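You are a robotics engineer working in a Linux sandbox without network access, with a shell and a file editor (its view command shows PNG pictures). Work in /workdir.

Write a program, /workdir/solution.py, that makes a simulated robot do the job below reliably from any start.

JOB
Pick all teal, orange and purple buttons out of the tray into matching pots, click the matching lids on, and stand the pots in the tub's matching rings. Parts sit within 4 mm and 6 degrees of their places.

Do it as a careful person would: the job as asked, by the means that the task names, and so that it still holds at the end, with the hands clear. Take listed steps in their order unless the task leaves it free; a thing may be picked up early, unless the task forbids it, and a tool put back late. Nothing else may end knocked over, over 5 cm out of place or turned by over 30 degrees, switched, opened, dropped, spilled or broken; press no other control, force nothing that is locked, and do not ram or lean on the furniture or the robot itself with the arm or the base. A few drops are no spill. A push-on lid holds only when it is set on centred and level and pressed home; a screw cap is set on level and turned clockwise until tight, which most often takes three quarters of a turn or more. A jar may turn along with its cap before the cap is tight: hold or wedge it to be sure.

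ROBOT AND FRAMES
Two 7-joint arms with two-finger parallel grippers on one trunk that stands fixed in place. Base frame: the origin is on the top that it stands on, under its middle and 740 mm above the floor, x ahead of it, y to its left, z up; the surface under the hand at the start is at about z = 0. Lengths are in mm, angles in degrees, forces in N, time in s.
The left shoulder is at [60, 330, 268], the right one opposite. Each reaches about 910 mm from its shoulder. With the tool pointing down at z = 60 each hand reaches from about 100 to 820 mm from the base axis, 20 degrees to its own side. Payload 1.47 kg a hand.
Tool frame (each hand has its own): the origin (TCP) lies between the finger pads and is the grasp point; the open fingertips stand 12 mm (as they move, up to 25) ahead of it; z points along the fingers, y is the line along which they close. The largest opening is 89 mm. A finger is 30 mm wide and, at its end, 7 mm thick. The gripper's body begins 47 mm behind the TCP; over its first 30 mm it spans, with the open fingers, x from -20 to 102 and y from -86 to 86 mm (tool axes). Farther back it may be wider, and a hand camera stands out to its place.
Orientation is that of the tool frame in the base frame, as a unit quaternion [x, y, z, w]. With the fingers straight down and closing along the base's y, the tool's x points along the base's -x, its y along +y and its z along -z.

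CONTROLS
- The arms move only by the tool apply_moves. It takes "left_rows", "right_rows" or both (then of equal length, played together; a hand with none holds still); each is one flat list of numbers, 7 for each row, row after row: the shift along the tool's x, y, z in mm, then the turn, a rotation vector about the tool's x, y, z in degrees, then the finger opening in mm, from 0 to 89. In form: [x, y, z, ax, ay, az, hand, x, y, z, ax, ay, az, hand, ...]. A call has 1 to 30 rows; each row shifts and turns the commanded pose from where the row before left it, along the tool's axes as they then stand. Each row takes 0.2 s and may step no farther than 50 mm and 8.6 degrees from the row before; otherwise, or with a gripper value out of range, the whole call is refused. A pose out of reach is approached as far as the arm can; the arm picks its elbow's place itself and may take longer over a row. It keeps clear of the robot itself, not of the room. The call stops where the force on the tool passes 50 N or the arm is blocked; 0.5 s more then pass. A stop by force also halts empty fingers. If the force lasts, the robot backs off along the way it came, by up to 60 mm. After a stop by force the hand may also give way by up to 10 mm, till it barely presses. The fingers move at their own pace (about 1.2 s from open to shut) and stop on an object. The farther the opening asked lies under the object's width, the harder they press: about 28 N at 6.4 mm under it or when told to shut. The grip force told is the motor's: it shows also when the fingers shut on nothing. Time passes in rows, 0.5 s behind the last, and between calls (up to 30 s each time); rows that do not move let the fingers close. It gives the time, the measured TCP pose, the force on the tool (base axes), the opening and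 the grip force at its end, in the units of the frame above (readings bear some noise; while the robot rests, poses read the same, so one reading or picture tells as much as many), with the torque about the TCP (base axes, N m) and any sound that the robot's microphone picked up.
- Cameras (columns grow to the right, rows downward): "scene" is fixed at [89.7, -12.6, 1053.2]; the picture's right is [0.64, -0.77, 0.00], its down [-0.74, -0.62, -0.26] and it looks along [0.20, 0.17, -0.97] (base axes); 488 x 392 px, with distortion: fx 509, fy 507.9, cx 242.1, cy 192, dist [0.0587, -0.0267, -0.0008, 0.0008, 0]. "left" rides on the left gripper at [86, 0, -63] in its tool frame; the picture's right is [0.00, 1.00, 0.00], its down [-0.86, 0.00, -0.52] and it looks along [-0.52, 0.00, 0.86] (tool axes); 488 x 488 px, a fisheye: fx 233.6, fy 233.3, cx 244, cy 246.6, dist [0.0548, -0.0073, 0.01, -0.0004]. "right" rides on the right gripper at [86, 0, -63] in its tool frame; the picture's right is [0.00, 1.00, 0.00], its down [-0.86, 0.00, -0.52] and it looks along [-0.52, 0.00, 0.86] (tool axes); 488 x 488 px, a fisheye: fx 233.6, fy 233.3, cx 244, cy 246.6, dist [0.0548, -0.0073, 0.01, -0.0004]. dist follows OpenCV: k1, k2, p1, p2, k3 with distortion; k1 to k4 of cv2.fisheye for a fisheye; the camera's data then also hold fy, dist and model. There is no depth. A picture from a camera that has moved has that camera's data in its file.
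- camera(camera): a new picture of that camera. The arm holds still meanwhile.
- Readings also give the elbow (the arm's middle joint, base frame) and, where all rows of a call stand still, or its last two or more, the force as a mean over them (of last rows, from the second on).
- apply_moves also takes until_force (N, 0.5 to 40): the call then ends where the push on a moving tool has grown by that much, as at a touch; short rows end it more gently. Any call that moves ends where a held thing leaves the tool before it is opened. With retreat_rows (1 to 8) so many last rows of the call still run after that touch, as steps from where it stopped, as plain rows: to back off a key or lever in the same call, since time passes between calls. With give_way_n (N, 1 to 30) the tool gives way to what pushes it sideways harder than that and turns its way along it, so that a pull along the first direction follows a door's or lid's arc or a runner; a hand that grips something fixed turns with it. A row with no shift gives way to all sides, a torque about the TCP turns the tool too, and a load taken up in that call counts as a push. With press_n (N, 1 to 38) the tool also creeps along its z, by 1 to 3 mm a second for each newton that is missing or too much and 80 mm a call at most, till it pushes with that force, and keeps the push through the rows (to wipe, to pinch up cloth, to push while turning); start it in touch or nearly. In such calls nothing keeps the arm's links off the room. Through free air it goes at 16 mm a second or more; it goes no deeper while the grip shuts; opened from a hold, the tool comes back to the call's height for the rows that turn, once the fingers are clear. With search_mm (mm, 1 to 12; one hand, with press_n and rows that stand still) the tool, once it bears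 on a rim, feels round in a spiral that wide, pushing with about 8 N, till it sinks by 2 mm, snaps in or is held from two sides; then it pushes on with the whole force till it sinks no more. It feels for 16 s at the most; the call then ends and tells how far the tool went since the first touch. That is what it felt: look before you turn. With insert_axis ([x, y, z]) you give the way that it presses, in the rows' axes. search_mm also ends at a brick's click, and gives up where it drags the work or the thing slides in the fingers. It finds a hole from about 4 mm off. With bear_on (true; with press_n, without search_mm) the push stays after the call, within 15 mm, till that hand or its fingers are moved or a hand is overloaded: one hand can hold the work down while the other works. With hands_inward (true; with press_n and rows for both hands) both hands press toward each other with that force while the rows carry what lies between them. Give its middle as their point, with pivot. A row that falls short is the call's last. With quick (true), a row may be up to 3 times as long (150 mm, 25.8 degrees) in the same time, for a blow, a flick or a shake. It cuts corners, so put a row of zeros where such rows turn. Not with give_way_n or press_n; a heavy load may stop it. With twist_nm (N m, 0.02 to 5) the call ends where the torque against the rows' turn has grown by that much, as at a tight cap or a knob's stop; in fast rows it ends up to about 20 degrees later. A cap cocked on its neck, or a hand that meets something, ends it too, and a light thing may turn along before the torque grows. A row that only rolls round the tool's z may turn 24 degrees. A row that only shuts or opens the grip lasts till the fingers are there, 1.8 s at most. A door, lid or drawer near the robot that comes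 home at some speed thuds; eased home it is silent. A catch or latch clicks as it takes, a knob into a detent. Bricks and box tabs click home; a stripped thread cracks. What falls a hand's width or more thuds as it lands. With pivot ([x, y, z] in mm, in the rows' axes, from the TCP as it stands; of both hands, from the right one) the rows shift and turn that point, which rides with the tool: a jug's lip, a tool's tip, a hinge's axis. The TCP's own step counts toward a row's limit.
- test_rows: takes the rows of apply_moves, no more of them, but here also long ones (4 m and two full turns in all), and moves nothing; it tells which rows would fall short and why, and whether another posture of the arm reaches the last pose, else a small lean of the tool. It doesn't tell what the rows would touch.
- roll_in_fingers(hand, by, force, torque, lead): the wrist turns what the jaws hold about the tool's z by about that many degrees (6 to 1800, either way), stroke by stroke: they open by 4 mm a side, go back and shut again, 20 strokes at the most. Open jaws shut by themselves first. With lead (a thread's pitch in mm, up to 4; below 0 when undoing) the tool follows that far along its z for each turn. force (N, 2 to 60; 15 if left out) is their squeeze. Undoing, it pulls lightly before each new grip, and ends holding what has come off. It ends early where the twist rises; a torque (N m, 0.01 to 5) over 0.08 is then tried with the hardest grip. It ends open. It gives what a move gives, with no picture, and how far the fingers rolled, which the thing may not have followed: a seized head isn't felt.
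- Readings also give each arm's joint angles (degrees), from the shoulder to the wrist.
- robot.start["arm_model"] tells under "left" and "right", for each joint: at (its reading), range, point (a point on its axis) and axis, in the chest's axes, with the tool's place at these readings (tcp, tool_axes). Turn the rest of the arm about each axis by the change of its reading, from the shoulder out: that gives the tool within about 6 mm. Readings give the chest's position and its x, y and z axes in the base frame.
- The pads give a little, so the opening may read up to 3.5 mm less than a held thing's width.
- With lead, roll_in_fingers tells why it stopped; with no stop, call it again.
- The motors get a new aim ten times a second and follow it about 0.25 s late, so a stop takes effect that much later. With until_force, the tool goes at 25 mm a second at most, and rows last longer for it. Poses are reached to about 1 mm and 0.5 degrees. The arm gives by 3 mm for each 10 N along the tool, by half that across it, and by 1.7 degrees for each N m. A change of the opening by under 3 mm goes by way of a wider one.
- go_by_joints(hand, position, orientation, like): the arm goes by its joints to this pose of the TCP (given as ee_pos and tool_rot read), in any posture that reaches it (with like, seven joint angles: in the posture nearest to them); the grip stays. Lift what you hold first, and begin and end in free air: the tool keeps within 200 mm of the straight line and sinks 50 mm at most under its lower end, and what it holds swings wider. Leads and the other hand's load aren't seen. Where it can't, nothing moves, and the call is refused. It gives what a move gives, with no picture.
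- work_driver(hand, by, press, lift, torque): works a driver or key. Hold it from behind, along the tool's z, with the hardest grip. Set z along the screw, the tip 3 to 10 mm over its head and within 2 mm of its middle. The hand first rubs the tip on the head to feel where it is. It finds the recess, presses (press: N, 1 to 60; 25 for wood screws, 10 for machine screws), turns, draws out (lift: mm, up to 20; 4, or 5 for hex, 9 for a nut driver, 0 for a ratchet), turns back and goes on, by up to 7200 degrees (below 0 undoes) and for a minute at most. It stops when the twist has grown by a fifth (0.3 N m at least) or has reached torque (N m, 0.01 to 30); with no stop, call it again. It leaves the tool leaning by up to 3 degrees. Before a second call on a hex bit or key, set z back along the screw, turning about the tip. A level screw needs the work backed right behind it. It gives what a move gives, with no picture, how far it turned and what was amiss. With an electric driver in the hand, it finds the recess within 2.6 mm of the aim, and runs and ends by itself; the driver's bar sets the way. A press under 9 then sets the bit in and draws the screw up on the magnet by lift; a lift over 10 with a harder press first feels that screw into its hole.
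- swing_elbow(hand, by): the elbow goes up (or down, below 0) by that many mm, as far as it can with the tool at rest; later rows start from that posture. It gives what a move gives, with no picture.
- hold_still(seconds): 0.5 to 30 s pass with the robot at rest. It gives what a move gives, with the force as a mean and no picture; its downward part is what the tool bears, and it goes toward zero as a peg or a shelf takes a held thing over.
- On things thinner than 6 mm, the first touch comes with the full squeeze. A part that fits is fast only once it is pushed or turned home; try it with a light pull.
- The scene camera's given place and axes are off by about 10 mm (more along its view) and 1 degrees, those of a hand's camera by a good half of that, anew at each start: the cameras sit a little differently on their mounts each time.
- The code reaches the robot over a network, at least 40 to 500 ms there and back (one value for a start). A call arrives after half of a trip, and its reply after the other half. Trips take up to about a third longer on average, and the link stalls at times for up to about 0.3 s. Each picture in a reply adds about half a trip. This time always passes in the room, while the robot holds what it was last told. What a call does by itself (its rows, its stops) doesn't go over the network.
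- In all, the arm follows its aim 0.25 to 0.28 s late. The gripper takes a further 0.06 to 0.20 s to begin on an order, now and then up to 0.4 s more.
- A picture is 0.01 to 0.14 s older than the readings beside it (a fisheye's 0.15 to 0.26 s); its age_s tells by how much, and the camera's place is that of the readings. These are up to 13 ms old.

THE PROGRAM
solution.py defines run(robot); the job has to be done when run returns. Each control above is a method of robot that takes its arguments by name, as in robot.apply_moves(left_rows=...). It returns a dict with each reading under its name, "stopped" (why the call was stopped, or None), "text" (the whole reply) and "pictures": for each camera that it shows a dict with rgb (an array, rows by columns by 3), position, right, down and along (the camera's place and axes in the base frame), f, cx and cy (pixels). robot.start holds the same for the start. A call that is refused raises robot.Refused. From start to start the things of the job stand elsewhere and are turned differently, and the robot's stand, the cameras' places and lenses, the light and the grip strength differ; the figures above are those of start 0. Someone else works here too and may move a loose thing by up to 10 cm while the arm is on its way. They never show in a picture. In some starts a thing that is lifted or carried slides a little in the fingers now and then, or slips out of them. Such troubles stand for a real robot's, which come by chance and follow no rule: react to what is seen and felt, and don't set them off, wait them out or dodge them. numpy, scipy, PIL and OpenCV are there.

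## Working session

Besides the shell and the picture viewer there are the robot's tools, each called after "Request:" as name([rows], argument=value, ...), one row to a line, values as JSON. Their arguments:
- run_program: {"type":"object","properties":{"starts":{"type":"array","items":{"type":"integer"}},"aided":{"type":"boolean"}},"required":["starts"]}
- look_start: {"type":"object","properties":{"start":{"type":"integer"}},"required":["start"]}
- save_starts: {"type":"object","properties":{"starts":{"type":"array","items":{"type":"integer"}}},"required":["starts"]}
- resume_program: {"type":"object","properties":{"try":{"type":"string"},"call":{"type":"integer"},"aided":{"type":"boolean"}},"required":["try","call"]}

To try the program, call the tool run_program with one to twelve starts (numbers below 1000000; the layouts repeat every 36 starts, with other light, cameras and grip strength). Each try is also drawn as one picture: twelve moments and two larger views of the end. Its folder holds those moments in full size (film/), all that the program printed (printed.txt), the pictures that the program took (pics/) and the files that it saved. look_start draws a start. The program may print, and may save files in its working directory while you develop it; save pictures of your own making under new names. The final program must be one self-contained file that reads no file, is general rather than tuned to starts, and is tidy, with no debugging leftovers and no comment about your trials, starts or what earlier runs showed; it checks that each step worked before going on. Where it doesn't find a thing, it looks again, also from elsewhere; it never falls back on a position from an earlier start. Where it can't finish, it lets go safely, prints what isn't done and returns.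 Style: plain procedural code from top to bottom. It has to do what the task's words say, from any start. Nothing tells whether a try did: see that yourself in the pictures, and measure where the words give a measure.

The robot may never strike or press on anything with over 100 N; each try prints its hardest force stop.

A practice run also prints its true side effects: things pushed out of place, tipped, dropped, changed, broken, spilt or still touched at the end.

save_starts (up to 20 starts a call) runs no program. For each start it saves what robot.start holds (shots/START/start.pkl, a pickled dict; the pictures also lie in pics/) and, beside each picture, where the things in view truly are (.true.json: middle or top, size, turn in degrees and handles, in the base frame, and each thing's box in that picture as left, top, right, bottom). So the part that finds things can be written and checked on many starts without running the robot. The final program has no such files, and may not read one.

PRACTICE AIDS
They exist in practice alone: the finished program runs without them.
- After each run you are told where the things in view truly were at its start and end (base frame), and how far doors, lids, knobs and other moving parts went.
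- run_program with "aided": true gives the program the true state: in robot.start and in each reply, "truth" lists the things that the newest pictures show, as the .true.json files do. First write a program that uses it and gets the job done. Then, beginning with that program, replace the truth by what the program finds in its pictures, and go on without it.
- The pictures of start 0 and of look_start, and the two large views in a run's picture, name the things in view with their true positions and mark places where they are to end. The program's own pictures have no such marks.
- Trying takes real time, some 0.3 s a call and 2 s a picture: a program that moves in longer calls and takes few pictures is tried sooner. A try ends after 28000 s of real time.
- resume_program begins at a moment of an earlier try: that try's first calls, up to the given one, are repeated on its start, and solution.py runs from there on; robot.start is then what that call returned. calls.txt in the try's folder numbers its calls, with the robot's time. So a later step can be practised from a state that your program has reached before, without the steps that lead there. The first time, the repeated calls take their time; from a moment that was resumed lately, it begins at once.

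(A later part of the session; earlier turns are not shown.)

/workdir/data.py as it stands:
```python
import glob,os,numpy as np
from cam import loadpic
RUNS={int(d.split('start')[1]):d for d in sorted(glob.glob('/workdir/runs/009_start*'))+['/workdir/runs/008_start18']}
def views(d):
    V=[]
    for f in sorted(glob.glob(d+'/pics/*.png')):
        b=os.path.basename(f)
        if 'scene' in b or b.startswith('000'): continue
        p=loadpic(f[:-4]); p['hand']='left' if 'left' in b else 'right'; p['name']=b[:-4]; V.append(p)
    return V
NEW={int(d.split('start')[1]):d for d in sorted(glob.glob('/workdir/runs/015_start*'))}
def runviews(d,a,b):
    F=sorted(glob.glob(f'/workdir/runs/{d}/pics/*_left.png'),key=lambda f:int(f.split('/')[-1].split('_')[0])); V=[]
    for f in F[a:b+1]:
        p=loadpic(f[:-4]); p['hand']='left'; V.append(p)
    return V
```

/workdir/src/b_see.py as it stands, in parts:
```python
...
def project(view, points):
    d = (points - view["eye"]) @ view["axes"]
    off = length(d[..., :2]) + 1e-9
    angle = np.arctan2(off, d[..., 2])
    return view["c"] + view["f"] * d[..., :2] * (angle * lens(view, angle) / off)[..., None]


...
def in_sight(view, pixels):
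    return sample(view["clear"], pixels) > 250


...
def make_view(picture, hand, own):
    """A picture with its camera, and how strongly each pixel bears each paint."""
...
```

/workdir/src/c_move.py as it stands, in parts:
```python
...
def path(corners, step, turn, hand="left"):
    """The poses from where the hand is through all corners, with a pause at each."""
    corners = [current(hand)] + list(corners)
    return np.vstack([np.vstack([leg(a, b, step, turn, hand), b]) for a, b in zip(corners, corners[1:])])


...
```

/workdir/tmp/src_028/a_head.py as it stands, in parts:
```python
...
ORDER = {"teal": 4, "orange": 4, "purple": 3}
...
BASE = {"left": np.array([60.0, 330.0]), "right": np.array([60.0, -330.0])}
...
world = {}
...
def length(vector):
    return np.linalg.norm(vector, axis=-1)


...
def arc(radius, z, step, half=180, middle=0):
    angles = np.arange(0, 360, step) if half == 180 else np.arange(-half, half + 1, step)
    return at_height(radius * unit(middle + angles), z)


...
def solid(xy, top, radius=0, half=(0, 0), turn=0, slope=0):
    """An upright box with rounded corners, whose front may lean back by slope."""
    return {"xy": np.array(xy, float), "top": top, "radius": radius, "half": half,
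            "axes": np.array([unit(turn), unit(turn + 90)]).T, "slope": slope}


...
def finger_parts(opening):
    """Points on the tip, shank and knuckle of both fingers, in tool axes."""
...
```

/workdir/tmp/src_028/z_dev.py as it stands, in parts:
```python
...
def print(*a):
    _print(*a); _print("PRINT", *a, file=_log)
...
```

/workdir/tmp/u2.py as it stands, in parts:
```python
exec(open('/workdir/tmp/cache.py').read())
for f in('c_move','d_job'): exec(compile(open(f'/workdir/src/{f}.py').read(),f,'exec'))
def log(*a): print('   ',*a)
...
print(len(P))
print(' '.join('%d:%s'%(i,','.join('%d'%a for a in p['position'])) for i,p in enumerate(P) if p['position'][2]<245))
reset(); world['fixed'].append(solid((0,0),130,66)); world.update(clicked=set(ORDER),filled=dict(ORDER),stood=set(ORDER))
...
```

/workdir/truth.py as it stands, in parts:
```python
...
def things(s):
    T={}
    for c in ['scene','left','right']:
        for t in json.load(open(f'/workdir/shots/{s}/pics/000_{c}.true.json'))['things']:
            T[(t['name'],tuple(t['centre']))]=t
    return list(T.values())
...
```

Request:
run_program(starts=[265,268,246,248,235,254,278,240,292,267,230,263], aided=true)

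```text
start 265: the program ran to its end; ended at 54 s after 54 calls; force stops 0; side effects: none; picture: runs/034_start265/film.png
truly, at the start (base frame, mm): order tub middle [445.0, 120.0, 12.0], turned -90.0 degrees; teal button pot middle [374.0, 345.0, 21.0], turned -92.0 degrees; teal coat button middle [300.0, 26.0, 11.0], turned 2.0 degrees; teal coat button middle [427.0, -152.0, 7.0], turned -85.0 degrees; teal coat button middle [329.0, 79.0, 11.0], turned -166.0 degrees; teal coat button middle [494.0, -148.0, 7.0], turned 174.0 degrees; orange button pot middle [464.0, 317.0, 21.0], turned -94.0 degrees; orange coat button middle [351.0, 11.0, 11.0], turned -107.0 degrees; orange coat button middle [216.0, 338.0, 7.0], turned -88.0 degrees; orange coat button middle [249.0, 69.0, 11.0], turned 109.0 degrees; orange coat button middle [206.0, -126.0, 7.0], turned -18.0 degrees; purple button pot middle [284.0, 340.0, 21.0], turned -79.0 degrees; purple coat button middle [129.0, 209.0, 7.0], turned 87.0 degrees; purple coat button middle [165.0, 57.0, 7.0], turned 22.0 degrees; purple coat button middle [175.0, 127.0, 7.0], turned -25.0 degrees; teal snap lid middle [273.0, -85.0, 5.0], turned 94.0 degrees
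truly, at the end (base frame, mm): order tub middle [445.0, 120.0, 12.0], turned -90.0 degrees; teal button pot middle [374.0, 345.0, 21.0], turned -92.0 degrees; teal coat button middle [300.0, 26.0, 11.0], turned 2.0 degrees; teal coat button middle [427.0, -152.0, 7.0], turned -85.0 degrees; teal coat button middle [329.0, 79.0, 11.0], turned -166.0 degrees; teal coat button middle [494.0, -148.0, 7.0], turned 174.0 degrees; orange button pot middle [464.0, 317.0, 21.0], turned -94.0 degrees; orange coat button middle [351.0, 11.0, 11.0], turned -107.0 degrees; orange coat button middle [216.0, 338.0, 7.0], turned -88.0 degrees; orange coat button middle [249.0, 69.0, 11.0], turned 109.0 degrees; orange coat button middle [206.0, -126.0, 7.0], turned -18.0 degrees; purple button pot middle [284.0, 340.0, 21.0], turned -79.0 degrees; purple coat button middle [129.0, 209.0, 7.0], turned 87.0 degrees; purple coat button middle [165.0, 57.0, 7.0], turned 22.0 degrees; purple coat button middle [175.0, 127.0, 7.0], turned -25.0 degrees; teal snap lid middle [273.0, -85.0, 5.0], turned 94.0 degrees

start 268: the program ran to its end; ended at 52 s after 54 calls; force stops 0; side effects: none; picture: runs/034_start268/film.png
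truly, at the start (base frame, mm): order tub middle [445.0, 120.0, 12.0], turned -90.0 degrees; teal button pot middle [374.0, 305.0, 21.0], turned -93.0 degrees; teal coat button middle [315.0, 14.0, 11.0], turned 20.0 degrees; teal coat button middle [141.0, 106.0, 7.0], turned 112.0 degrees; teal coat button middle [372.0, -55.0, 7.0], turned -114.0 degrees; teal coat button middle [442.0, 281.0, 7.0], turned 97.0 degrees; orange button pot middle [475.0, 347.0, 21.0], turned -86.0 degrees; orange coat button middle [248.0, -45.0, 7.0], turned 12.0 degrees; orange coat button middle [123.0, 14.0, 7.0], turned -108.0 degrees; orange coat button middle [157.0, 154.0, 7.0], turned -94.0 degrees; orange coat button middle [148.0, 57.0, 7.0], turned -72.0 degrees; purple button pot middle [291.0, 330.0, 21.0], turned -64.0 degrees; purple coat button middle [157.0, 273.0, 7.0], turned -111.0 degrees; purple coat button middle [148.0, 319.0, 7.0], turned -124.0 degrees; purple coat button middle [340.0, 112.0, 11.0], turned 76.0 degrees; teal snap lid middle [286.0, -157.0, 5.0], turned -62.0 degrees
truly, at the end (base frame, mm): order tub middle [445.0, 120.0, 12.0], turned -90.0 degrees; teal button pot middle [374.0, 305.0, 21.0], turned -93.0 degrees; teal coat button middle [315.0, 14.0, 11.0], turned 20.0 degrees; teal coat button middle [141.0, 106.0, 7.0], turned 112.0 degrees; teal coat button middle [372.0, -55.0, 7.0], turned -114.0 degrees; teal coat button middle [442.0, 281.0, 7.0], turned 97.0 degrees; orange button pot middle [475.0, 347.0, 21.0], turned -86.0 degrees; orange coat button middle [248.0, -45.0, 7.0], turned 12.0 degrees; orange coat button middle [123.0, 14.0, 7.0], turned -108.0 degrees; orange coat button middle [157.0, 154.0, 7.0],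 turned -94.0 degrees; orange coat button middle [148.0, 57.0, 7.0], turned -72.0 degrees; purple button pot middle [291.0, 330.0, 21.0], turned -64.0 degrees; purple coat button middle [157.0, 273.0, 7.0], turned -111.0 degrees; purple coat button middle [148.0, 319.0, 7.0], turned -124.0 degrees; purple coat button middle [340.0, 112.0, 11.0], turned 76.0 degrees; teal snap lid middle [286.0, -157.0, 5.0], turned -62.0 degrees

start 246: the program ran to its end; ended at 62 s after 52 calls; force stops 0; side effects: none; picture: runs/034_start246/film.png
truly, at the start (base frame, mm): order tub middle [445.0, 120.0, 12.0], turned -90.0 degrees; teal button pot middle [378.0, 350.0, 21.0], turned -87.0 degrees; teal coat button middle [142.0, 120.0, 7.0], turned -52.0 degrees; teal coat button middle [227.0, -41.0, 7.0], turned -43.0 degrees; teal coat button middle [223.0, 137.0, 11.0], turned 105.0 degrees; teal coat button middle [291.0, 188.0, 11.0], turned -168.0 degrees; orange button pot middle [465.0, 299.0, 21.0], turned -169.0 degrees; orange coat button middle [250.0, -183.0, 7.0], turned 161.0 degrees; orange coat button middle [359.0, 279.0, 7.0], turned 124.0 degrees; orange coat button middle [356.0, 15.0, 11.0], turned 49.0 degrees; orange coat button middle [471.0, -46.0, 7.0], turned -128.0 degrees; purple button pot middle [287.0, 292.0, 21.0], turned -89.0 degrees; purple coat button middle [232.0, 30.0, 11.0], turned 77.0 degrees; purple coat button middle [157.0, 267.0, 7.0], turned -137.0 degrees; purple coat button middle [240.0, 81.0, 11.0], turned -25.0 degrees; teal snap lid middle [497.0, -159.0, 5.0], turned 0.0 degrees
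truly, at the end (base frame, mm): order tub middle [445.0, 120.0, 12.0], turned -90.0 degrees; teal button pot middle [378.0, 350.0, 21.0], turned -87.0 degrees; teal coat button middle [142.0, 120.0, 7.0], turned -52.0 degrees; teal coat button middle [227.0, -41.0, 7.0], turned -43.0 degrees; teal coat button middle [223.0, 137.0, 11.0], turned 105.0 degrees; teal coat button middle [291.0, 188.0, 11.0], turned -168.0 degrees; orange button pot middle [465.0, 299.0, 21.0], turned -169.0 degrees; orange coat button middle [250.0, -183.0, 7.0], turned 161.0 degrees; orange coat button middle [359.0, 279.0, 7.0], turned 124.0 degrees; orange coat button middle [356.0, 15.0, 11.0], turned 49.0 degrees; orange coat button middle [471.0, -46.0, 7.0], turned -128.0 degrees; purple button pot middle [287.0, 292.0, 21.0], turned -89.0 degrees; purple coat button middle [232.0, 30.0, 11.0], turned 77.0 degrees; purple coat button middle [157.0, 267.0, 7.0], turned -137.0 degrees; purple coat button middle [240.0, 81.0, 11.0], turned -25.0 degrees; teal snap lid middle [497.0, -159.0, 5.0], turned 0.0 degrees

start 248: the program ran to its end; ended at 48 s after 53 calls; force stops 0; side effects: none; picture: runs/034_start248/film.png
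truly, at the start (base frame, mm): order tub middle [453.0, 1.0, 12.0], turned -88.0 degrees; teal button pot middle [588.0, 291.0, 21.0], turned 145.0 degrees; teal coat button middle [229.0, 14.0, 11.0], turned -16.0 degrees; teal coat button middle [328.0, -284.0, 7.0], turned -79.0 degrees; teal coat button middle [255.0, 162.0, 7.0], turned -112.0 degrees; teal coat button middle [387.0, -162.0, 7.0], turned 24.0 degrees; orange button pot middle [337.0, 234.0, 21.0], turned 98.0 degrees; orange coat button middle [115.0, 82.0, 7.0], turned -126.0 degrees; orange coat button middle [217.0, 203.0, 7.0], turned -147.0 degrees; orange coat button middle [347.0, -71.0, 11.0], turned -40.0 degrees; orange coat button middle [354.0, -212.0, 7.0], turned 16.0 degrees; purple button pot middle [106.0, 151.0, 21.0], turned 174.0 degrees; purple coat button middle [253.0, 251.0, 7.0], turned 146.0 degrees; purple coat button middle [175.0, -137.0, 7.0], turned -14.0 degrees; purple coat button middle [271.0, -184.0, 7.0], turned -107.0 degrees; teal snap lid middle [407.0, -328.0, 5.0], turned -159.0 degrees
truly, at the end (base frame, mm): order tub middle [453.0, 1.0, 12.0], turned -88.0 degrees; teal button pot middle [588.0, 291.0, 21.0], turned 145.0 degrees; teal coat button middle [229.0, 14.0, 11.0], turned -16.0 degrees; teal coat button middle [328.0, -284.0, 7.0], turned -79.0 degrees; teal coat button middle [255.0, 162.0, 7.0], turned -112.0 degrees; teal coat button middle [387.0, -162.0, 7.0], turned 24.0 degrees; orange button pot middle [337.0, 234.0, 21.0], turned 98.0 degrees; orange coat button middle [115.0, 82.0, 7.0], turned -126.0 degrees; orange coat button middle [217.0, 203.0, 7.0], turned -147.0 degrees; orange coat button middle [347.0, -71.0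, 11.0], turned -40.0 degrees; orange coat button middle [354.0, -212.0, 7.0], turned 16.0 degrees; purple button pot middle [106.0, 151.0, 21.0], turned 174.0 degrees; purple coat button middle [253.0, 251.0, 7.0], turned 146.0 degrees; purple coat button middle [175.0, -137.0, 7.0], turned -14.0 degrees; purple coat button middle [271.0, -184.0, 7.0], turned -107.0 degrees; teal snap lid middle [407.0, -328.0, 5.0], turned -159.0 degrees

start 235: the program ran to its end; ended at 50 s after 52 calls; force stops 0; side effects: none; picture: runs/034_start235/film.png
truly, at the start (base frame, mm): order tub middle [443.0, 130.0, 12.0], turned -88.0 degrees; teal button pot middle [364.0, 322.0, 21.0], turned -101.0 degrees; teal coat button middle [250.0, 41.0, 11.0], turned -67.0 degrees; teal coat button middle [331.0, -167.0, 7.0], turned 40.0 degrees; teal coat button middle [345.0, 68.0, 11.0], turned -138.0 degrees; teal coat button middle [446.0, -93.0, 7.0], turned -77.0 degrees; orange button pot middle [470.0, 319.0, 21.0], turned 95.0 degrees; orange coat button middle [250.0, -177.0, 7.0], turned 27.0 degrees; orange coat button middle [157.0, -82.0, 7.0], turned 112.0 degrees; orange coat button middle [342.0, 219.0, 11.0], turned -4.0 degrees; orange coat button middle [187.0, -31.0, 7.0], turned -84.0 degrees; purple button pot middle [272.0, 349.0, 21.0], turned -91.0 degrees; purple coat button middle [181.0, 237.0, 7.0], turned 1.0 degrees; purple coat button middle [330.0, 256.0, 7.0], turned 58.0 degrees; purple coat button middle [156.0, 130.0, 7.0], turned -84.0 degrees; teal snap lid middle [285.0, -70.0, 5.0], turned 90.0 degrees
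truly, at the end (base frame, mm): order tub middle [443.0, 130.0, 12.0], turned -88.0 degrees; teal button pot middle [364.0, 322.0, 21.0], turned -101.0 degrees; teal coat button middle [250.0, 41.0, 11.0], turned -67.0 degrees; teal coat button middle [331.0, -167.0, 7.0], turned 40.0 degrees; teal coat button middle [345.0, 68.0, 11.0], turned -138.0 degrees; teal coat button middle [446.0, -93.0, 7.0], turned -77.0 degrees; orange button pot middle [470.0, 319.0, 21.0], turned 95.0 degrees; orange coat button middle [250.0, -177.0, 7.0], turned 27.0 degrees; orange coat button middle [157.0, -82.0, 7.0], turned 112.0 degrees; orange coat button middle [342.0, 219.0, 11.0], turned -4.0 degrees; orange coat button middle [187.0, -31.0, 7.0], turned -84.0 degrees; purple button pot middle [272.0, 349.0, 21.0], turned -91.0 degrees; purple coat button middle [181.0, 237.0, 7.0], turned 1.0 degrees; purple coat button middle [330.0, 256.0, 7.0], turned 58.0 degrees; purple coat button middle [156.0, 130.0, 7.0], turned -84.0 degrees; teal snap lid middle [285.0, -70.0, 5.0], turned 90.0 degrees

start 254: the program ran to its end; ended at 67 s after 53 calls; force stops 0; side effects: none; picture: runs/034_start254/film.png
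truly, at the start (base frame, mm): order tub middle [455.0, -97.0, 12.0], turned -92.0 degrees; teal button pot middle [354.0, 93.0, 21.0], turned 5.0 degrees; teal coat button middle [160.0, -91.0, 7.0], turned -80.0 degrees; teal coat button middle [420.0, -371.0, 7.0], turned 150.0 degrees; teal coat button middle [164.0, -3.0, 7.0], turned -111.0 degrees; teal coat button middle [373.0, -297.0, 7.0], turned -94.0 degrees; orange button pot middle [458.0, 139.0, 21.0], turned -16.0 degrees; orange coat button middle [278.0, 58.0, 7.0], turned -132.0 degrees; orange coat button middle [306.0, -302.0, 7.0], turned 174.0 degrees; orange coat button middle [344.0, -256.0, 7.0], turned -122.0 degrees; orange coat button middle [284.0, -257.0, 7.0], turned -71.0 degrees; purple button pot middle [263.0, 137.0, 21.0], turned 84.0 degrees; purple coat button middle [132.0, 82.0, 7.0], turned -30.0 degrees; purple coat button middle [229.0, -71.0, 11.0], turned 17.0 degrees; purple coat button middle [201.0, 135.0, 7.0], turned 63.0 degrees; teal snap lid middle [202.0, -343.0, 5.0], turned -87.0 degrees
truly, at the end (base frame, mm): order tub middle [455.0, -97.0, 12.0], turned -92.0 degrees; teal button pot middle [354.0, 93.0, 21.0], turned 5.0 degrees; teal coat button middle [160.0, -91.0, 7.0], turned -80.0 degrees; teal coat button middle [420.0, -371.0, 7.0], turned 150.0 degrees; teal coat button middle [164.0, -3.0, 7.0], turned -111.0 degrees; teal coat button middle [373.0, -297.0, 7.0], turned -94.0 degrees; orange button pot middle [458.0, 139.0, 21.0], turned -16.0 degrees; orange coat button middle [278.0, 58.0, 7.0], turned -132.0 degrees; orange coat button middle [306.0, -302.0, 7.0], turned 174.0 degrees; orange coat button middle [344.0, -256.0, 7.0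], turned -122.0 degrees; orange coat button middle [284.0, -257.0, 7.0], turned -71.0 degrees; purple button pot middle [263.0, 137.0, 21.0], turned 84.0 degrees; purple coat button middle [132.0, 82.0, 7.0], turned -30.0 degrees; purple coat button middle [229.0, -71.0, 11.0], turned 17.0 degrees; purple coat button middle [201.0, 135.0, 7.0], turned 63.0 degrees; teal snap lid middle [202.0, -343.0, 5.0], turned -87.0 degrees

start 278: the program ran to its end; ended at 46 s after 53 calls; force stops 0; side effects: none; picture: runs/034_start278/film.png
truly, at the start (base frame, mm): order tub middle [445.0, 120.0, 12.0], turned -90.0 degrees; teal button pot middle [370.0, 341.0, 21.0], turned -85.0 degrees; teal coat button middle [478.0, -46.0, 7.0], turned 46.0 degrees; teal coat button middle [229.0, 278.0, 7.0], turned -7.0 degrees; teal coat button middle [96.0, 135.0, 7.0], turned 79.0 degrees; teal coat button middle [374.0, -64.0, 7.0], turned -121.0 degrees; orange button pot middle [541.0, 289.0, 21.0], turned 99.0 degrees; orange coat button middle [336.0, 40.0, 11.0], turned -74.0 degrees; orange coat button middle [219.0, 329.0, 7.0], turned -89.0 degrees; orange coat button middle [373.0, -149.0, 7.0], turned 116.0 degrees; orange coat button middle [153.0, 324.0, 7.0], turned -167.0 degrees; purple button pot middle [288.0, 312.0, 21.0], turned -92.0 degrees; purple coat button middle [200.0, 156.0, 7.0], turned 12.0 degrees; purple coat button middle [191.0, -52.0, 7.0], turned -83.0 degrees; purple coat button middle [236.0, -119.0, 7.0], turned -26.0 degrees; teal snap lid middle [285.0, -58.0, 5.0], turned 89.0 degrees
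truly, at the end (base frame, mm): order tub middle [445.0, 120.0, 12.0], turned -90.0 degrees; teal button pot middle [370.0, 341.0, 21.0], turned -85.0 degrees; teal coat button middle [478.0, -46.0, 7.0], turned 46.0 degrees; teal coat button middle [229.0, 278.0, 7.0], turned -7.0 degrees; teal coat button middle [96.0, 135.0, 7.0], turned 79.0 degrees; teal coat button middle [374.0, -64.0, 7.0], turned -121.0 degrees; orange button pot middle [541.0, 289.0, 21.0], turned 99.0 degrees; orange coat button middle [336.0, 40.0, 11.0], turned -74.0 degrees; orange coat button middle [219.0, 329.0, 7.0], turned -89.0 degrees; orange coat button middle [373.0, -149.0, 7.0], turned 116.0 degrees; orange coat button middle [153.0, 324.0, 7.0], turned -167.0 degrees; purple button pot middle [288.0, 312.0, 21.0], turned -92.0 degrees; purple coat button middle [200.0, 156.0, 7.0], turned 12.0 degrees; purple coat button middle [191.0, -52.0, 7.0], turned -83.0 degrees; purple coat button middle [236.0, -119.0, 7.0], turned -26.0 degrees; teal snap lid middle [285.0, -58.0, 5.0], turned 89.0 degrees

start 240: the program ran to its end; ended at 48 s after 54 calls; force stops 0; side effects: none; picture: runs/034_start240/film.png
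truly, at the start (base frame, mm): order tub middle [395.0, 220.0, 12.0], turned -90.0 degrees; teal button pot middle [317.0, 396.0, 21.0], turned 145.0 degrees; teal coat button middle [378.0, 65.0, 7.0], turned 155.0 degrees; teal coat button middle [175.0, 139.0, 11.0], turned -41.0 degrees; teal coat button middle [113.0, 179.0, 7.0], turned 78.0 degrees; teal coat button middle [245.0, 269.0, 11.0], turned 73.0 degrees; orange button pot middle [408.0, 453.0, 21.0], turned 91.0 degrees; orange coat button middle [307.0, 29.0, 7.0], turned -140.0 degrees; orange coat button middle [248.0, 388.0, 7.0], turned -124.0 degrees; orange coat button middle [102.0, 68.0, 7.0], turned -27.0 degrees; orange coat button middle [219.0, 435.0, 7.0], turned 144.0 degrees; purple button pot middle [141.0, 423.0, 21.0], turned -102.0 degrees; purple coat button middle [146.0, -22.0, 7.0], turned 127.0 degrees; purple coat button middle [438.0, 63.0, 7.0], turned -16.0 degrees; purple coat button middle [51.0, 215.0, 7.0], turned 43.0 degrees; teal snap lid middle [221.0, 40.0, 5.0], turned 94.0 degrees
truly, at the end (base frame, mm): order tub middle [395.0, 220.0, 12.0], turned -90.0 degrees; teal button pot middle [317.0, 396.0, 21.0], turned 145.0 degrees; teal coat button middle [378.0, 65.0, 7.0], turned 155.0 degrees; teal coat button middle [175.0, 139.0, 11.0], turned -41.0 degrees; teal coat button middle [113.0, 179.0, 7.0], turned 78.0 degrees; teal coat button middle [245.0, 269.0, 11.0], turned 73.0 degrees; orange button pot middle [408.0, 453.0, 21.0], turned 91.0 degrees; orange coat button middle [307.0, 29.0, 7.0], turned -140.0 degrees; orange coat button middle [248.0, 388.0, 7.0], turned -124.0 degrees; orange coat button middle [102.0, 68.0, 7.0], turned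 -27.0 degrees; orange coat button middle [219.0, 435.0, 7.0], turned 144.0 degrees; purple button pot middle [141.0, 423.0, 21.0], turned -102.0 degrees; purple coat button middle [146.0, -22.0, 7.0], turned 127.0 degrees; purple coat button middle [438.0, 63.0, 7.0], turned -16.0 degrees; purple coat button middle [51.0, 215.0, 7.0], turned 43.0 degrees; teal snap lid middle [221.0, 40.0, 5.0], turned 94.0 degrees

start 292: the program ran to its end; ended at 60 s after 54 calls; force stops 0; side effects: none; picture: runs/034_start292/film.png
truly, at the start (base frame, mm): order tub middle [445.0, 140.0, 12.0], turned -93.0 degrees; teal button pot middle [366.0, 326.0, 21.0], turned -78.0 degrees; teal coat button middle [245.0, -156.0, 7.0], turned -121.0 degrees; teal coat button middle [155.0, 274.0, 7.0], turned -6.0 degrees; teal coat button middle [123.0, 137.0, 7.0], turned 170.0 degrees; teal coat button middle [343.0, 78.0, 11.0], turned 117.0 degrees; orange button pot middle [468.0, 329.0, 21.0], turned -94.0 degrees; orange coat button middle [131.0, 216.0, 7.0], turned 151.0 degrees; orange coat button middle [380.0, -54.0, 7.0], turned 32.0 degrees; orange coat button middle [371.0, -133.0, 7.0], turned 54.0 degrees; orange coat button middle [170.0, 344.0, 7.0], turned -64.0 degrees; purple button pot middle [273.0, 304.0, 21.0], turned -100.0 degrees; purple coat button middle [343.0, -71.0, 7.0], turned -2.0 degrees; purple coat button middle [160.0, 74.0, 7.0], turned -108.0 degrees; purple coat button middle [223.0, -86.0, 7.0], turned 79.0 degrees; teal snap lid middle [454.0, -60.0, 5.0], turned -32.0 degrees
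truly, at the end (base frame, mm): order tub middle [445.0, 140.0, 12.0], turned -93.0 degrees; teal button pot middle [366.0, 326.0, 21.0], turned -78.0 degrees; teal coat button middle [245.0, -156.0, 7.0], turned -121.0 degrees; teal coat button middle [155.0, 274.0, 7.0], turned -6.0 degrees; teal coat button middle [123.0, 137.0, 7.0], turned 170.0 degrees; teal coat button middle [343.0, 78.0, 11.0], turned 117.0 degrees; orange button pot middle [468.0, 329.0, 21.0], turned -94.0 degrees; orange coat button middle [131.0, 216.0, 7.0], turned 151.0 degrees; orange coat button middle [380.0, -54.0, 7.0], turned 32.0 degrees; orange coat button middle [371.0, -133.0, 7.0], turned 54.0 degrees; orange coat button middle [170.0, 344.0, 7.0], turned -64.0 degrees; purple button pot middle [273.0, 304.0, 21.0], turned -100.0 degrees; purple coat button middle [343.0, -71.0, 7.0], turned -2.0 degrees; purple coat button middle [160.0, 74.0, 7.0], turned -108.0 degrees; purple coat button middle [223.0, -86.0, 7.0], turned 79.0 degrees; teal snap lid middle [454.0, -60.0, 5.0], turned -32.0 degrees

start 267: the program ran to its end; ended at 56 s after 52 calls; force stops 0; side effects: none; picture: runs/034_start267/film.png
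truly, at the start (base frame, mm): order tub middle [450.0, 109.0, 12.0], turned -90.0 degrees; teal button pot middle [127.0, 221.0, 21.0], turned 87.0 degrees; teal coat button middle [315.0, 27.0, 11.0], turned 56.0 degrees; teal coat button middle [465.0, -61.0, 7.0], turned 5.0 degrees; teal coat button middle [199.0, 48.0, 7.0], turned 105.0 degrees; teal coat button middle [347.0, -172.0, 7.0], turned 6.0 degrees; orange button pot middle [420.0, 277.0, 21.0], turned 1.0 degrees; orange coat button middle [137.0, 12.0, 7.0], turned -45.0 degrees; orange coat button middle [251.0, 77.0, 11.0], turned 26.0 degrees; orange coat button middle [325.0, 294.0, 7.0], turned 128.0 degrees; orange coat button middle [486.0, -133.0, 7.0], turned 163.0 degrees; purple button pot middle [253.0, 330.0, 21.0], turned -86.0 degrees; purple coat button middle [310.0, -43.0, 7.0], turned 70.0 degrees; purple coat button middle [162.0, 151.0, 7.0], turned -103.0 degrees; purple coat button middle [106.0, 85.0, 7.0], turned 62.0 degrees; teal snap lid middle [120.0, -63.0, 5.0], turned 86.0 degrees
truly, at the end (base frame, mm): order tub middle [450.0, 109.0, 12.0], turned -90.0 degrees; teal button pot middle [127.0, 221.0, 21.0], turned 87.0 degrees; teal coat button middle [315.0, 27.0, 11.0], turned 56.0 degrees; teal coat button middle [465.0, -61.0, 7.0], turned 5.0 degrees; teal coat button middle [199.0, 48.0, 7.0], turned 105.0 degrees; teal coat button middle [347.0, -172.0, 7.0], turned 6.0 degrees; orange button pot middle [420.0, 277.0, 21.0], turned 1.0 degrees; orange coat button middle [137.0, 12.0, 7.0], turned -45.0 degrees; orange coat button middle [251.0, 77.0, 11.0], turned 26.0 degrees; orange coat button middle [325.0, 294.0, 7.0], turned 128.0 degrees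; orange coat button middle [486.0, -133.0, 7.0], turned 163.0 degrees; purple button pot middle [253.0, 330.0, 21.0], turned -86.0 degrees; purple coat button middle [310.0, -43.0, 7.0], turned 70.0 degrees; purple coat button middle [162.0, 151.0, 7.0], turned -103.0 degrees; purple coat button middle [106.0, 85.0, 7.0], turned 62.0 degrees; teal snap lid middle [120.0, -63.0, 5.0], turned 86.0 degrees

start 230: the program ran to its end; ended at 49 s after 53 calls; force stops 0; side effects: none; picture: runs/034_start230/film.png
truly, at the start (base frame, mm): order tub middle [460.0, 131.0, 12.0], turned -91.0 degrees; teal button pot middle [365.0, 326.0, 21.0], turned -89.0 degrees; teal coat button middle [308.0, 339.0, 7.0], turned -33.0 degrees; teal coat button middle [409.0, -171.0, 7.0], turned -47.0 degrees; teal coat button middle [331.0, 210.0, 11.0], turned 90.0 degrees; teal coat button middle [174.0, 334.0, 7.0], turned -67.0 degrees; orange button pot middle [447.0, 329.0, 21.0], turned -20.0 degrees; orange coat button middle [442.0, -24.0, 7.0], turned -57.0 degrees; orange coat button middle [169.0, -70.0, 7.0], turned 156.0 degrees; orange coat button middle [242.0, 110.0, 11.0], turned 140.0 degrees; orange coat button middle [146.0, 181.0, 7.0], turned 157.0 degrees; purple button pot middle [246.0, 315.0, 21.0], turned -101.0 degrees; purple coat button middle [309.0, -42.0, 7.0], turned -58.0 degrees; purple coat button middle [336.0, 8.0, 11.0], turned 84.0 degrees; purple coat button middle [240.0, -60.0, 7.0], turned 119.0 degrees; teal snap lid middle [319.0, -211.0, 5.0], turned -106.0 degrees
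truly, at the end (base frame, mm): order tub middle [460.0, 131.0, 12.0], turned -91.0 degrees; teal button pot middle [365.0, 326.0, 21.0], turned -89.0 degrees; teal coat button middle [308.0, 339.0, 7.0], turned -33.0 degrees; teal coat button middle [409.0, -171.0, 7.0], turned -47.0 degrees; teal coat button middle [331.0, 210.0, 11.0], turned 90.0 degrees; teal coat button middle [174.0, 334.0, 7.0], turned -67.0 degrees; orange button pot middle [447.0, 329.0, 21.0], turned -20.0 degrees; orange coat button middle [442.0, -24.0, 7.0], turned -57.0 degrees; orange coat button middle [169.0, -70.0, 7.0], turned 156.0 degrees; orange coat button middle [242.0, 110.0, 11.0], turned 140.0 degrees; orange coat button middle [146.0, 181.0, 7.0], turned 157.0 degrees; purple button pot middle [246.0, 315.0, 21.0], turned -101.0 degrees; purple coat button middle [309.0, -42.0, 7.0], turned -58.0 degrees; purple coat button middle [336.0, 8.0, 11.0], turned 84.0 degrees; purple coat button middle [240.0, -60.0, 7.0], turned 119.0 degrees; teal snap lid middle [319.0, -211.0, 5.0], turned -106.0 degrees

start 263: the program ran to its end; ended at 52 s after 53 calls; force stops 0; side effects: none; picture: runs/034_start263/film.png
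truly, at the start (base frame, mm): order tub middle [453.0, 5.0, 12.0], turned -88.0 degrees; teal button pot middle [388.0, 208.0, 21.0], turned -87.0 degrees; teal coat button middle [351.0, 21.0, 11.0], turned 116.0 degrees; teal coat button middle [509.0, -291.0, 7.0], turned 162.0 degrees; teal coat button middle [504.0, 286.0, 7.0], turned -68.0 degrees; teal coat button middle [172.0, 31.0, 7.0], turned 169.0 degrees; orange button pot middle [470.0, 202.0, 21.0], turned 84.0 degrees; orange coat button middle [146.0, -96.0, 7.0], turned -24.0 degrees; orange coat button middle [116.0, 198.0, 7.0], turned -38.0 degrees; orange coat button middle [201.0, -147.0, 7.0], turned -3.0 degrees; orange coat button middle [160.0, 143.0, 7.0], turned 80.0 degrees; purple button pot middle [273.0, 211.0, 21.0], turned -83.0 degrees; purple coat button middle [200.0, 130.0, 7.0], turned 131.0 degrees; purple coat button middle [162.0, -205.0, 7.0], turned -10.0 degrees; purple coat button middle [224.0, -68.0, 11.0], turned 55.0 degrees; teal snap lid middle [271.0, -172.0, 5.0], turned 58.0 degrees
truly, at the end (base frame, mm): order tub middle [453.0, 5.0, 12.0], turned -88.0 degrees; teal button pot middle [388.0, 208.0, 21.0], turned -87.0 degrees; teal coat button middle [351.0, 21.0, 11.0], turned 116.0 degrees; teal coat button middle [509.0, -291.0, 7.0], turned 162.0 degrees; teal coat button middle [504.0, 286.0, 7.0], turned -68.0 degrees; teal coat button middle [172.0, 31.0, 7.0], turned 169.0 degrees; orange button pot middle [470.0, 202.0, 21.0], turned 84.0 degrees; orange coat button middle [146.0, -96.0, 7.0], turned -24.0 degrees; orange coat button middle [116.0, 198.0, 7.0], turned -38.0 degrees; orange coat button middle [201.0, -147.0, 7.0], turned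 -3.0 degrees; orange coat button middle [160.0, 143.0, 7.0], turned 80.0 degrees; purple button pot middle [273.0, 211.0, 21.0], turned -83.0 degrees; purple coat button middle [200.0, 130.0, 7.0], turned 131.0 degrees; purple coat button middle [162.0, -205.0, 7.0], turned -10.0 degrees; purple coat button middle [224.0, -68.0, 11.0], turned 55.0 degrees; teal snap lid middle [271.0, -172.0, 5.0], turned 58.0 degrees
```

```bash
cd /workdir && cat > tmp/suite.py <<'EOF'
import sys,time,pickle,glob,os,copy,json; sys.path.insert(0,'/workdir')
from data import runviews; from truth import things as true_things
import numpy as np,cv2
cv2.setNumThreads(1)
LOG=[]
def log(*a): LOG.append(a)
def log_thing(k,c,xy,s): LOG.append(('thing',k,c,xy,s))
def log_located(*a): LOG.append(('located',)+a)
for f in('a_head','b_see','c_move','d_job'): exec(compile(open(f'/workdir/src/{f}.py').read(),f,'exec'))
def reset():
    world.clear(); world.update(mount={},things=[],casts=[],failed=[],held=None,clicked=set(),stood=set(),filled=dict.fromkeys(ORDER,0),fixed=[solid((0,0),130,66),solid(BASE['left'],400,50),solid(BASE['left'],10,64),solid(BASE['right'],400,50),solid(BASE['right'],10,64),solid((0,0),1000,52)])
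def toolpose(p):
    A=np.array([p['right'],p['down'],p['along']]).T; c,s=0.8548,0.519
    R=A@np.array([[0,-c,-s],[1,0,0],[0,-s,c]]).T; return p['position']-R@[86,0,-63],R
def offview(p,opening=89):
    t,R=toolpose(p)
    return make_view(p,p['hand'],[t+q@R.T for q in finger_parts(opening)])
seen={}
for r in('018','024','027','028','034'):
    for d in sorted(glob.glob(f'/workdir/runs/{r}_start*')): seen[int(d.split('start')[1])]=os.path.basename(d)
NAMES=list(seen.values())
def num(n): return int(n.split('start')[1])
def truth(n):
    T={}
    for s in range(num(n)%36,300,36):
        if os.path.exists(f'/workdir/shots/{s}'):
            for t in true_things(s):
                if not any(u['name']==t['name'] and np.hypot(*np.subtract(u['centre'],t['centre'])[:2])<6 for u in T.values()): T[len(T)]=t
    return list(T.values())
def pmap(f,names):
    from multiprocessing import Pool
    with Pool(2) as p: return p.map(f,names,1)
EOF
cat > tmp/u5.py <<'EOF'
exec(open('/workdir/tmp/suite.py').read())
def job(n):
    reset(); P=runviews(n,1,15); V=[offview(p) for p in P]; casts=[]
    for p,v in zip(P,V):
        q=np.asarray(p['rgb'],np.float32)[v['clear']>0][::7]; top=q.max(1); q=q[(top>60)&(top<250)&(q.min(1)>0.62*top)]
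        casts.append(np.median(q/q.mean(1,keepdims=True),0))
    c=np.median(casts,0); out={'cast':c,'spread':np.std(casts,0).max()}
    T=truth(n); pts={}
    tb=[t for t in T if t['name']=='order tub'][0]
    tl=[t for t in T if t['name']=='teal snap lid'][0]; pts['tlid']=np.array(tl['centre'])+arc(8,5,90)
    for col in ORDER: pts[col[0]+'btn']=np.array([t['centre'] for t in T if t['name']==col+' coat button'])
    for k,X in pts.items():
        C=[]
        for p,v in zip(P,V):
            px=project(v,X); ok=in_sight(v,px)&(length(X[:,:2]-v['eye'][:2])<250)
            im=cv2.blur(np.asarray(p['rgb'],np.float32),(3,3))
            for u in px[ok]:
                w=im[max(int(u[1])-6,0):int(u[1])+7,max(int(u[0])-6,0):int(u[0])+7].reshape(-1,3); w=w[np.argsort(-np.ptp(w/c,axis=1))[:25]]; C.append(np.median(w,0))
        C=np.array(C,np.float32)
        for tag,g in(('raw',1),('wb',c)):
            h=cv2.cvtColor((C/g/255).astype(np.float32)[None],cv2.COLOR_RGB2HSV)[0]; out[k,tag]=np.median(h,0)
    return out
R=pmap(job,NAMES); np.set_printoptions(precision=2,suppress=True,linewidth=200); print(len(R))
print('spread',np.percentile([r['spread'] for r in R],[0,50,100])); print(np.percentile([r['cast'] for r in R],[0,50,100],axis=0))
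for k in R[0]:
    if isinstance(k,tuple):
        a=np.array([r[k] for r in R]); print(k,'hue',np.percentile(a[:,0],[0,5,50,95,100]).round(),'sat',np.percentile(a[:,1],[0,5,50,95,100]),'val',np.percentile(a[:,2],[0,50,100]))
EOF
time python3 tmp/u5.py
```

```text
57
spread [0.01 0.01 0.02]
[[0.92 1.   0.89]
 [1.   1.02 0.99]
 [1.11 1.03 1.08]]
('tlid', 'raw') hue [155. 159. 166. 170. 173.] sat [0.67 0.7  0.75 0.8  0.81] val [0.32 0.48 0.78]
('tlid', 'wb') hue [165. 165. 167. 168. 169.] sat [0.67 0.71 0.74 0.79 0.8 ] val [0.31 0.47 0.75]
('tbtn', 'raw') hue [146. 161. 167. 172. 175.] sat [0.13 0.68 0.8  0.86 0.87] val [0.26 0.37 0.5 ]
('tbtn', 'wb') hue [167. 167. 168. 169. 170.] sat [0.15 0.67 0.8  0.85 0.87] val [0.26 0.36 0.49]
('obtn', 'raw') hue [25. 26. 29. 31. 33.] sat [0.13 0.79 0.89 0.92 0.93] val [0.31 0.57 0.82]
('obtn', 'wb') hue [26. 27. 28. 29. 29.] sat [0.1  0.79 0.89 0.92 0.93] val [0.32 0.58 0.89]
('pbtn', 'raw') hue [244. 246. 252. 258. 267.] sat [0.09 0.41 0.52 0.55 0.59] val [0.25 0.4  0.68]
('pbtn', 'wb') hue [244. 251. 253. 254. 255.] sat [0.11 0.46 0.53 0.55 0.55] val [0.26 0.4  0.65]
real	0m44.617s
user	1m15.167s
sys	0m6.299s
```

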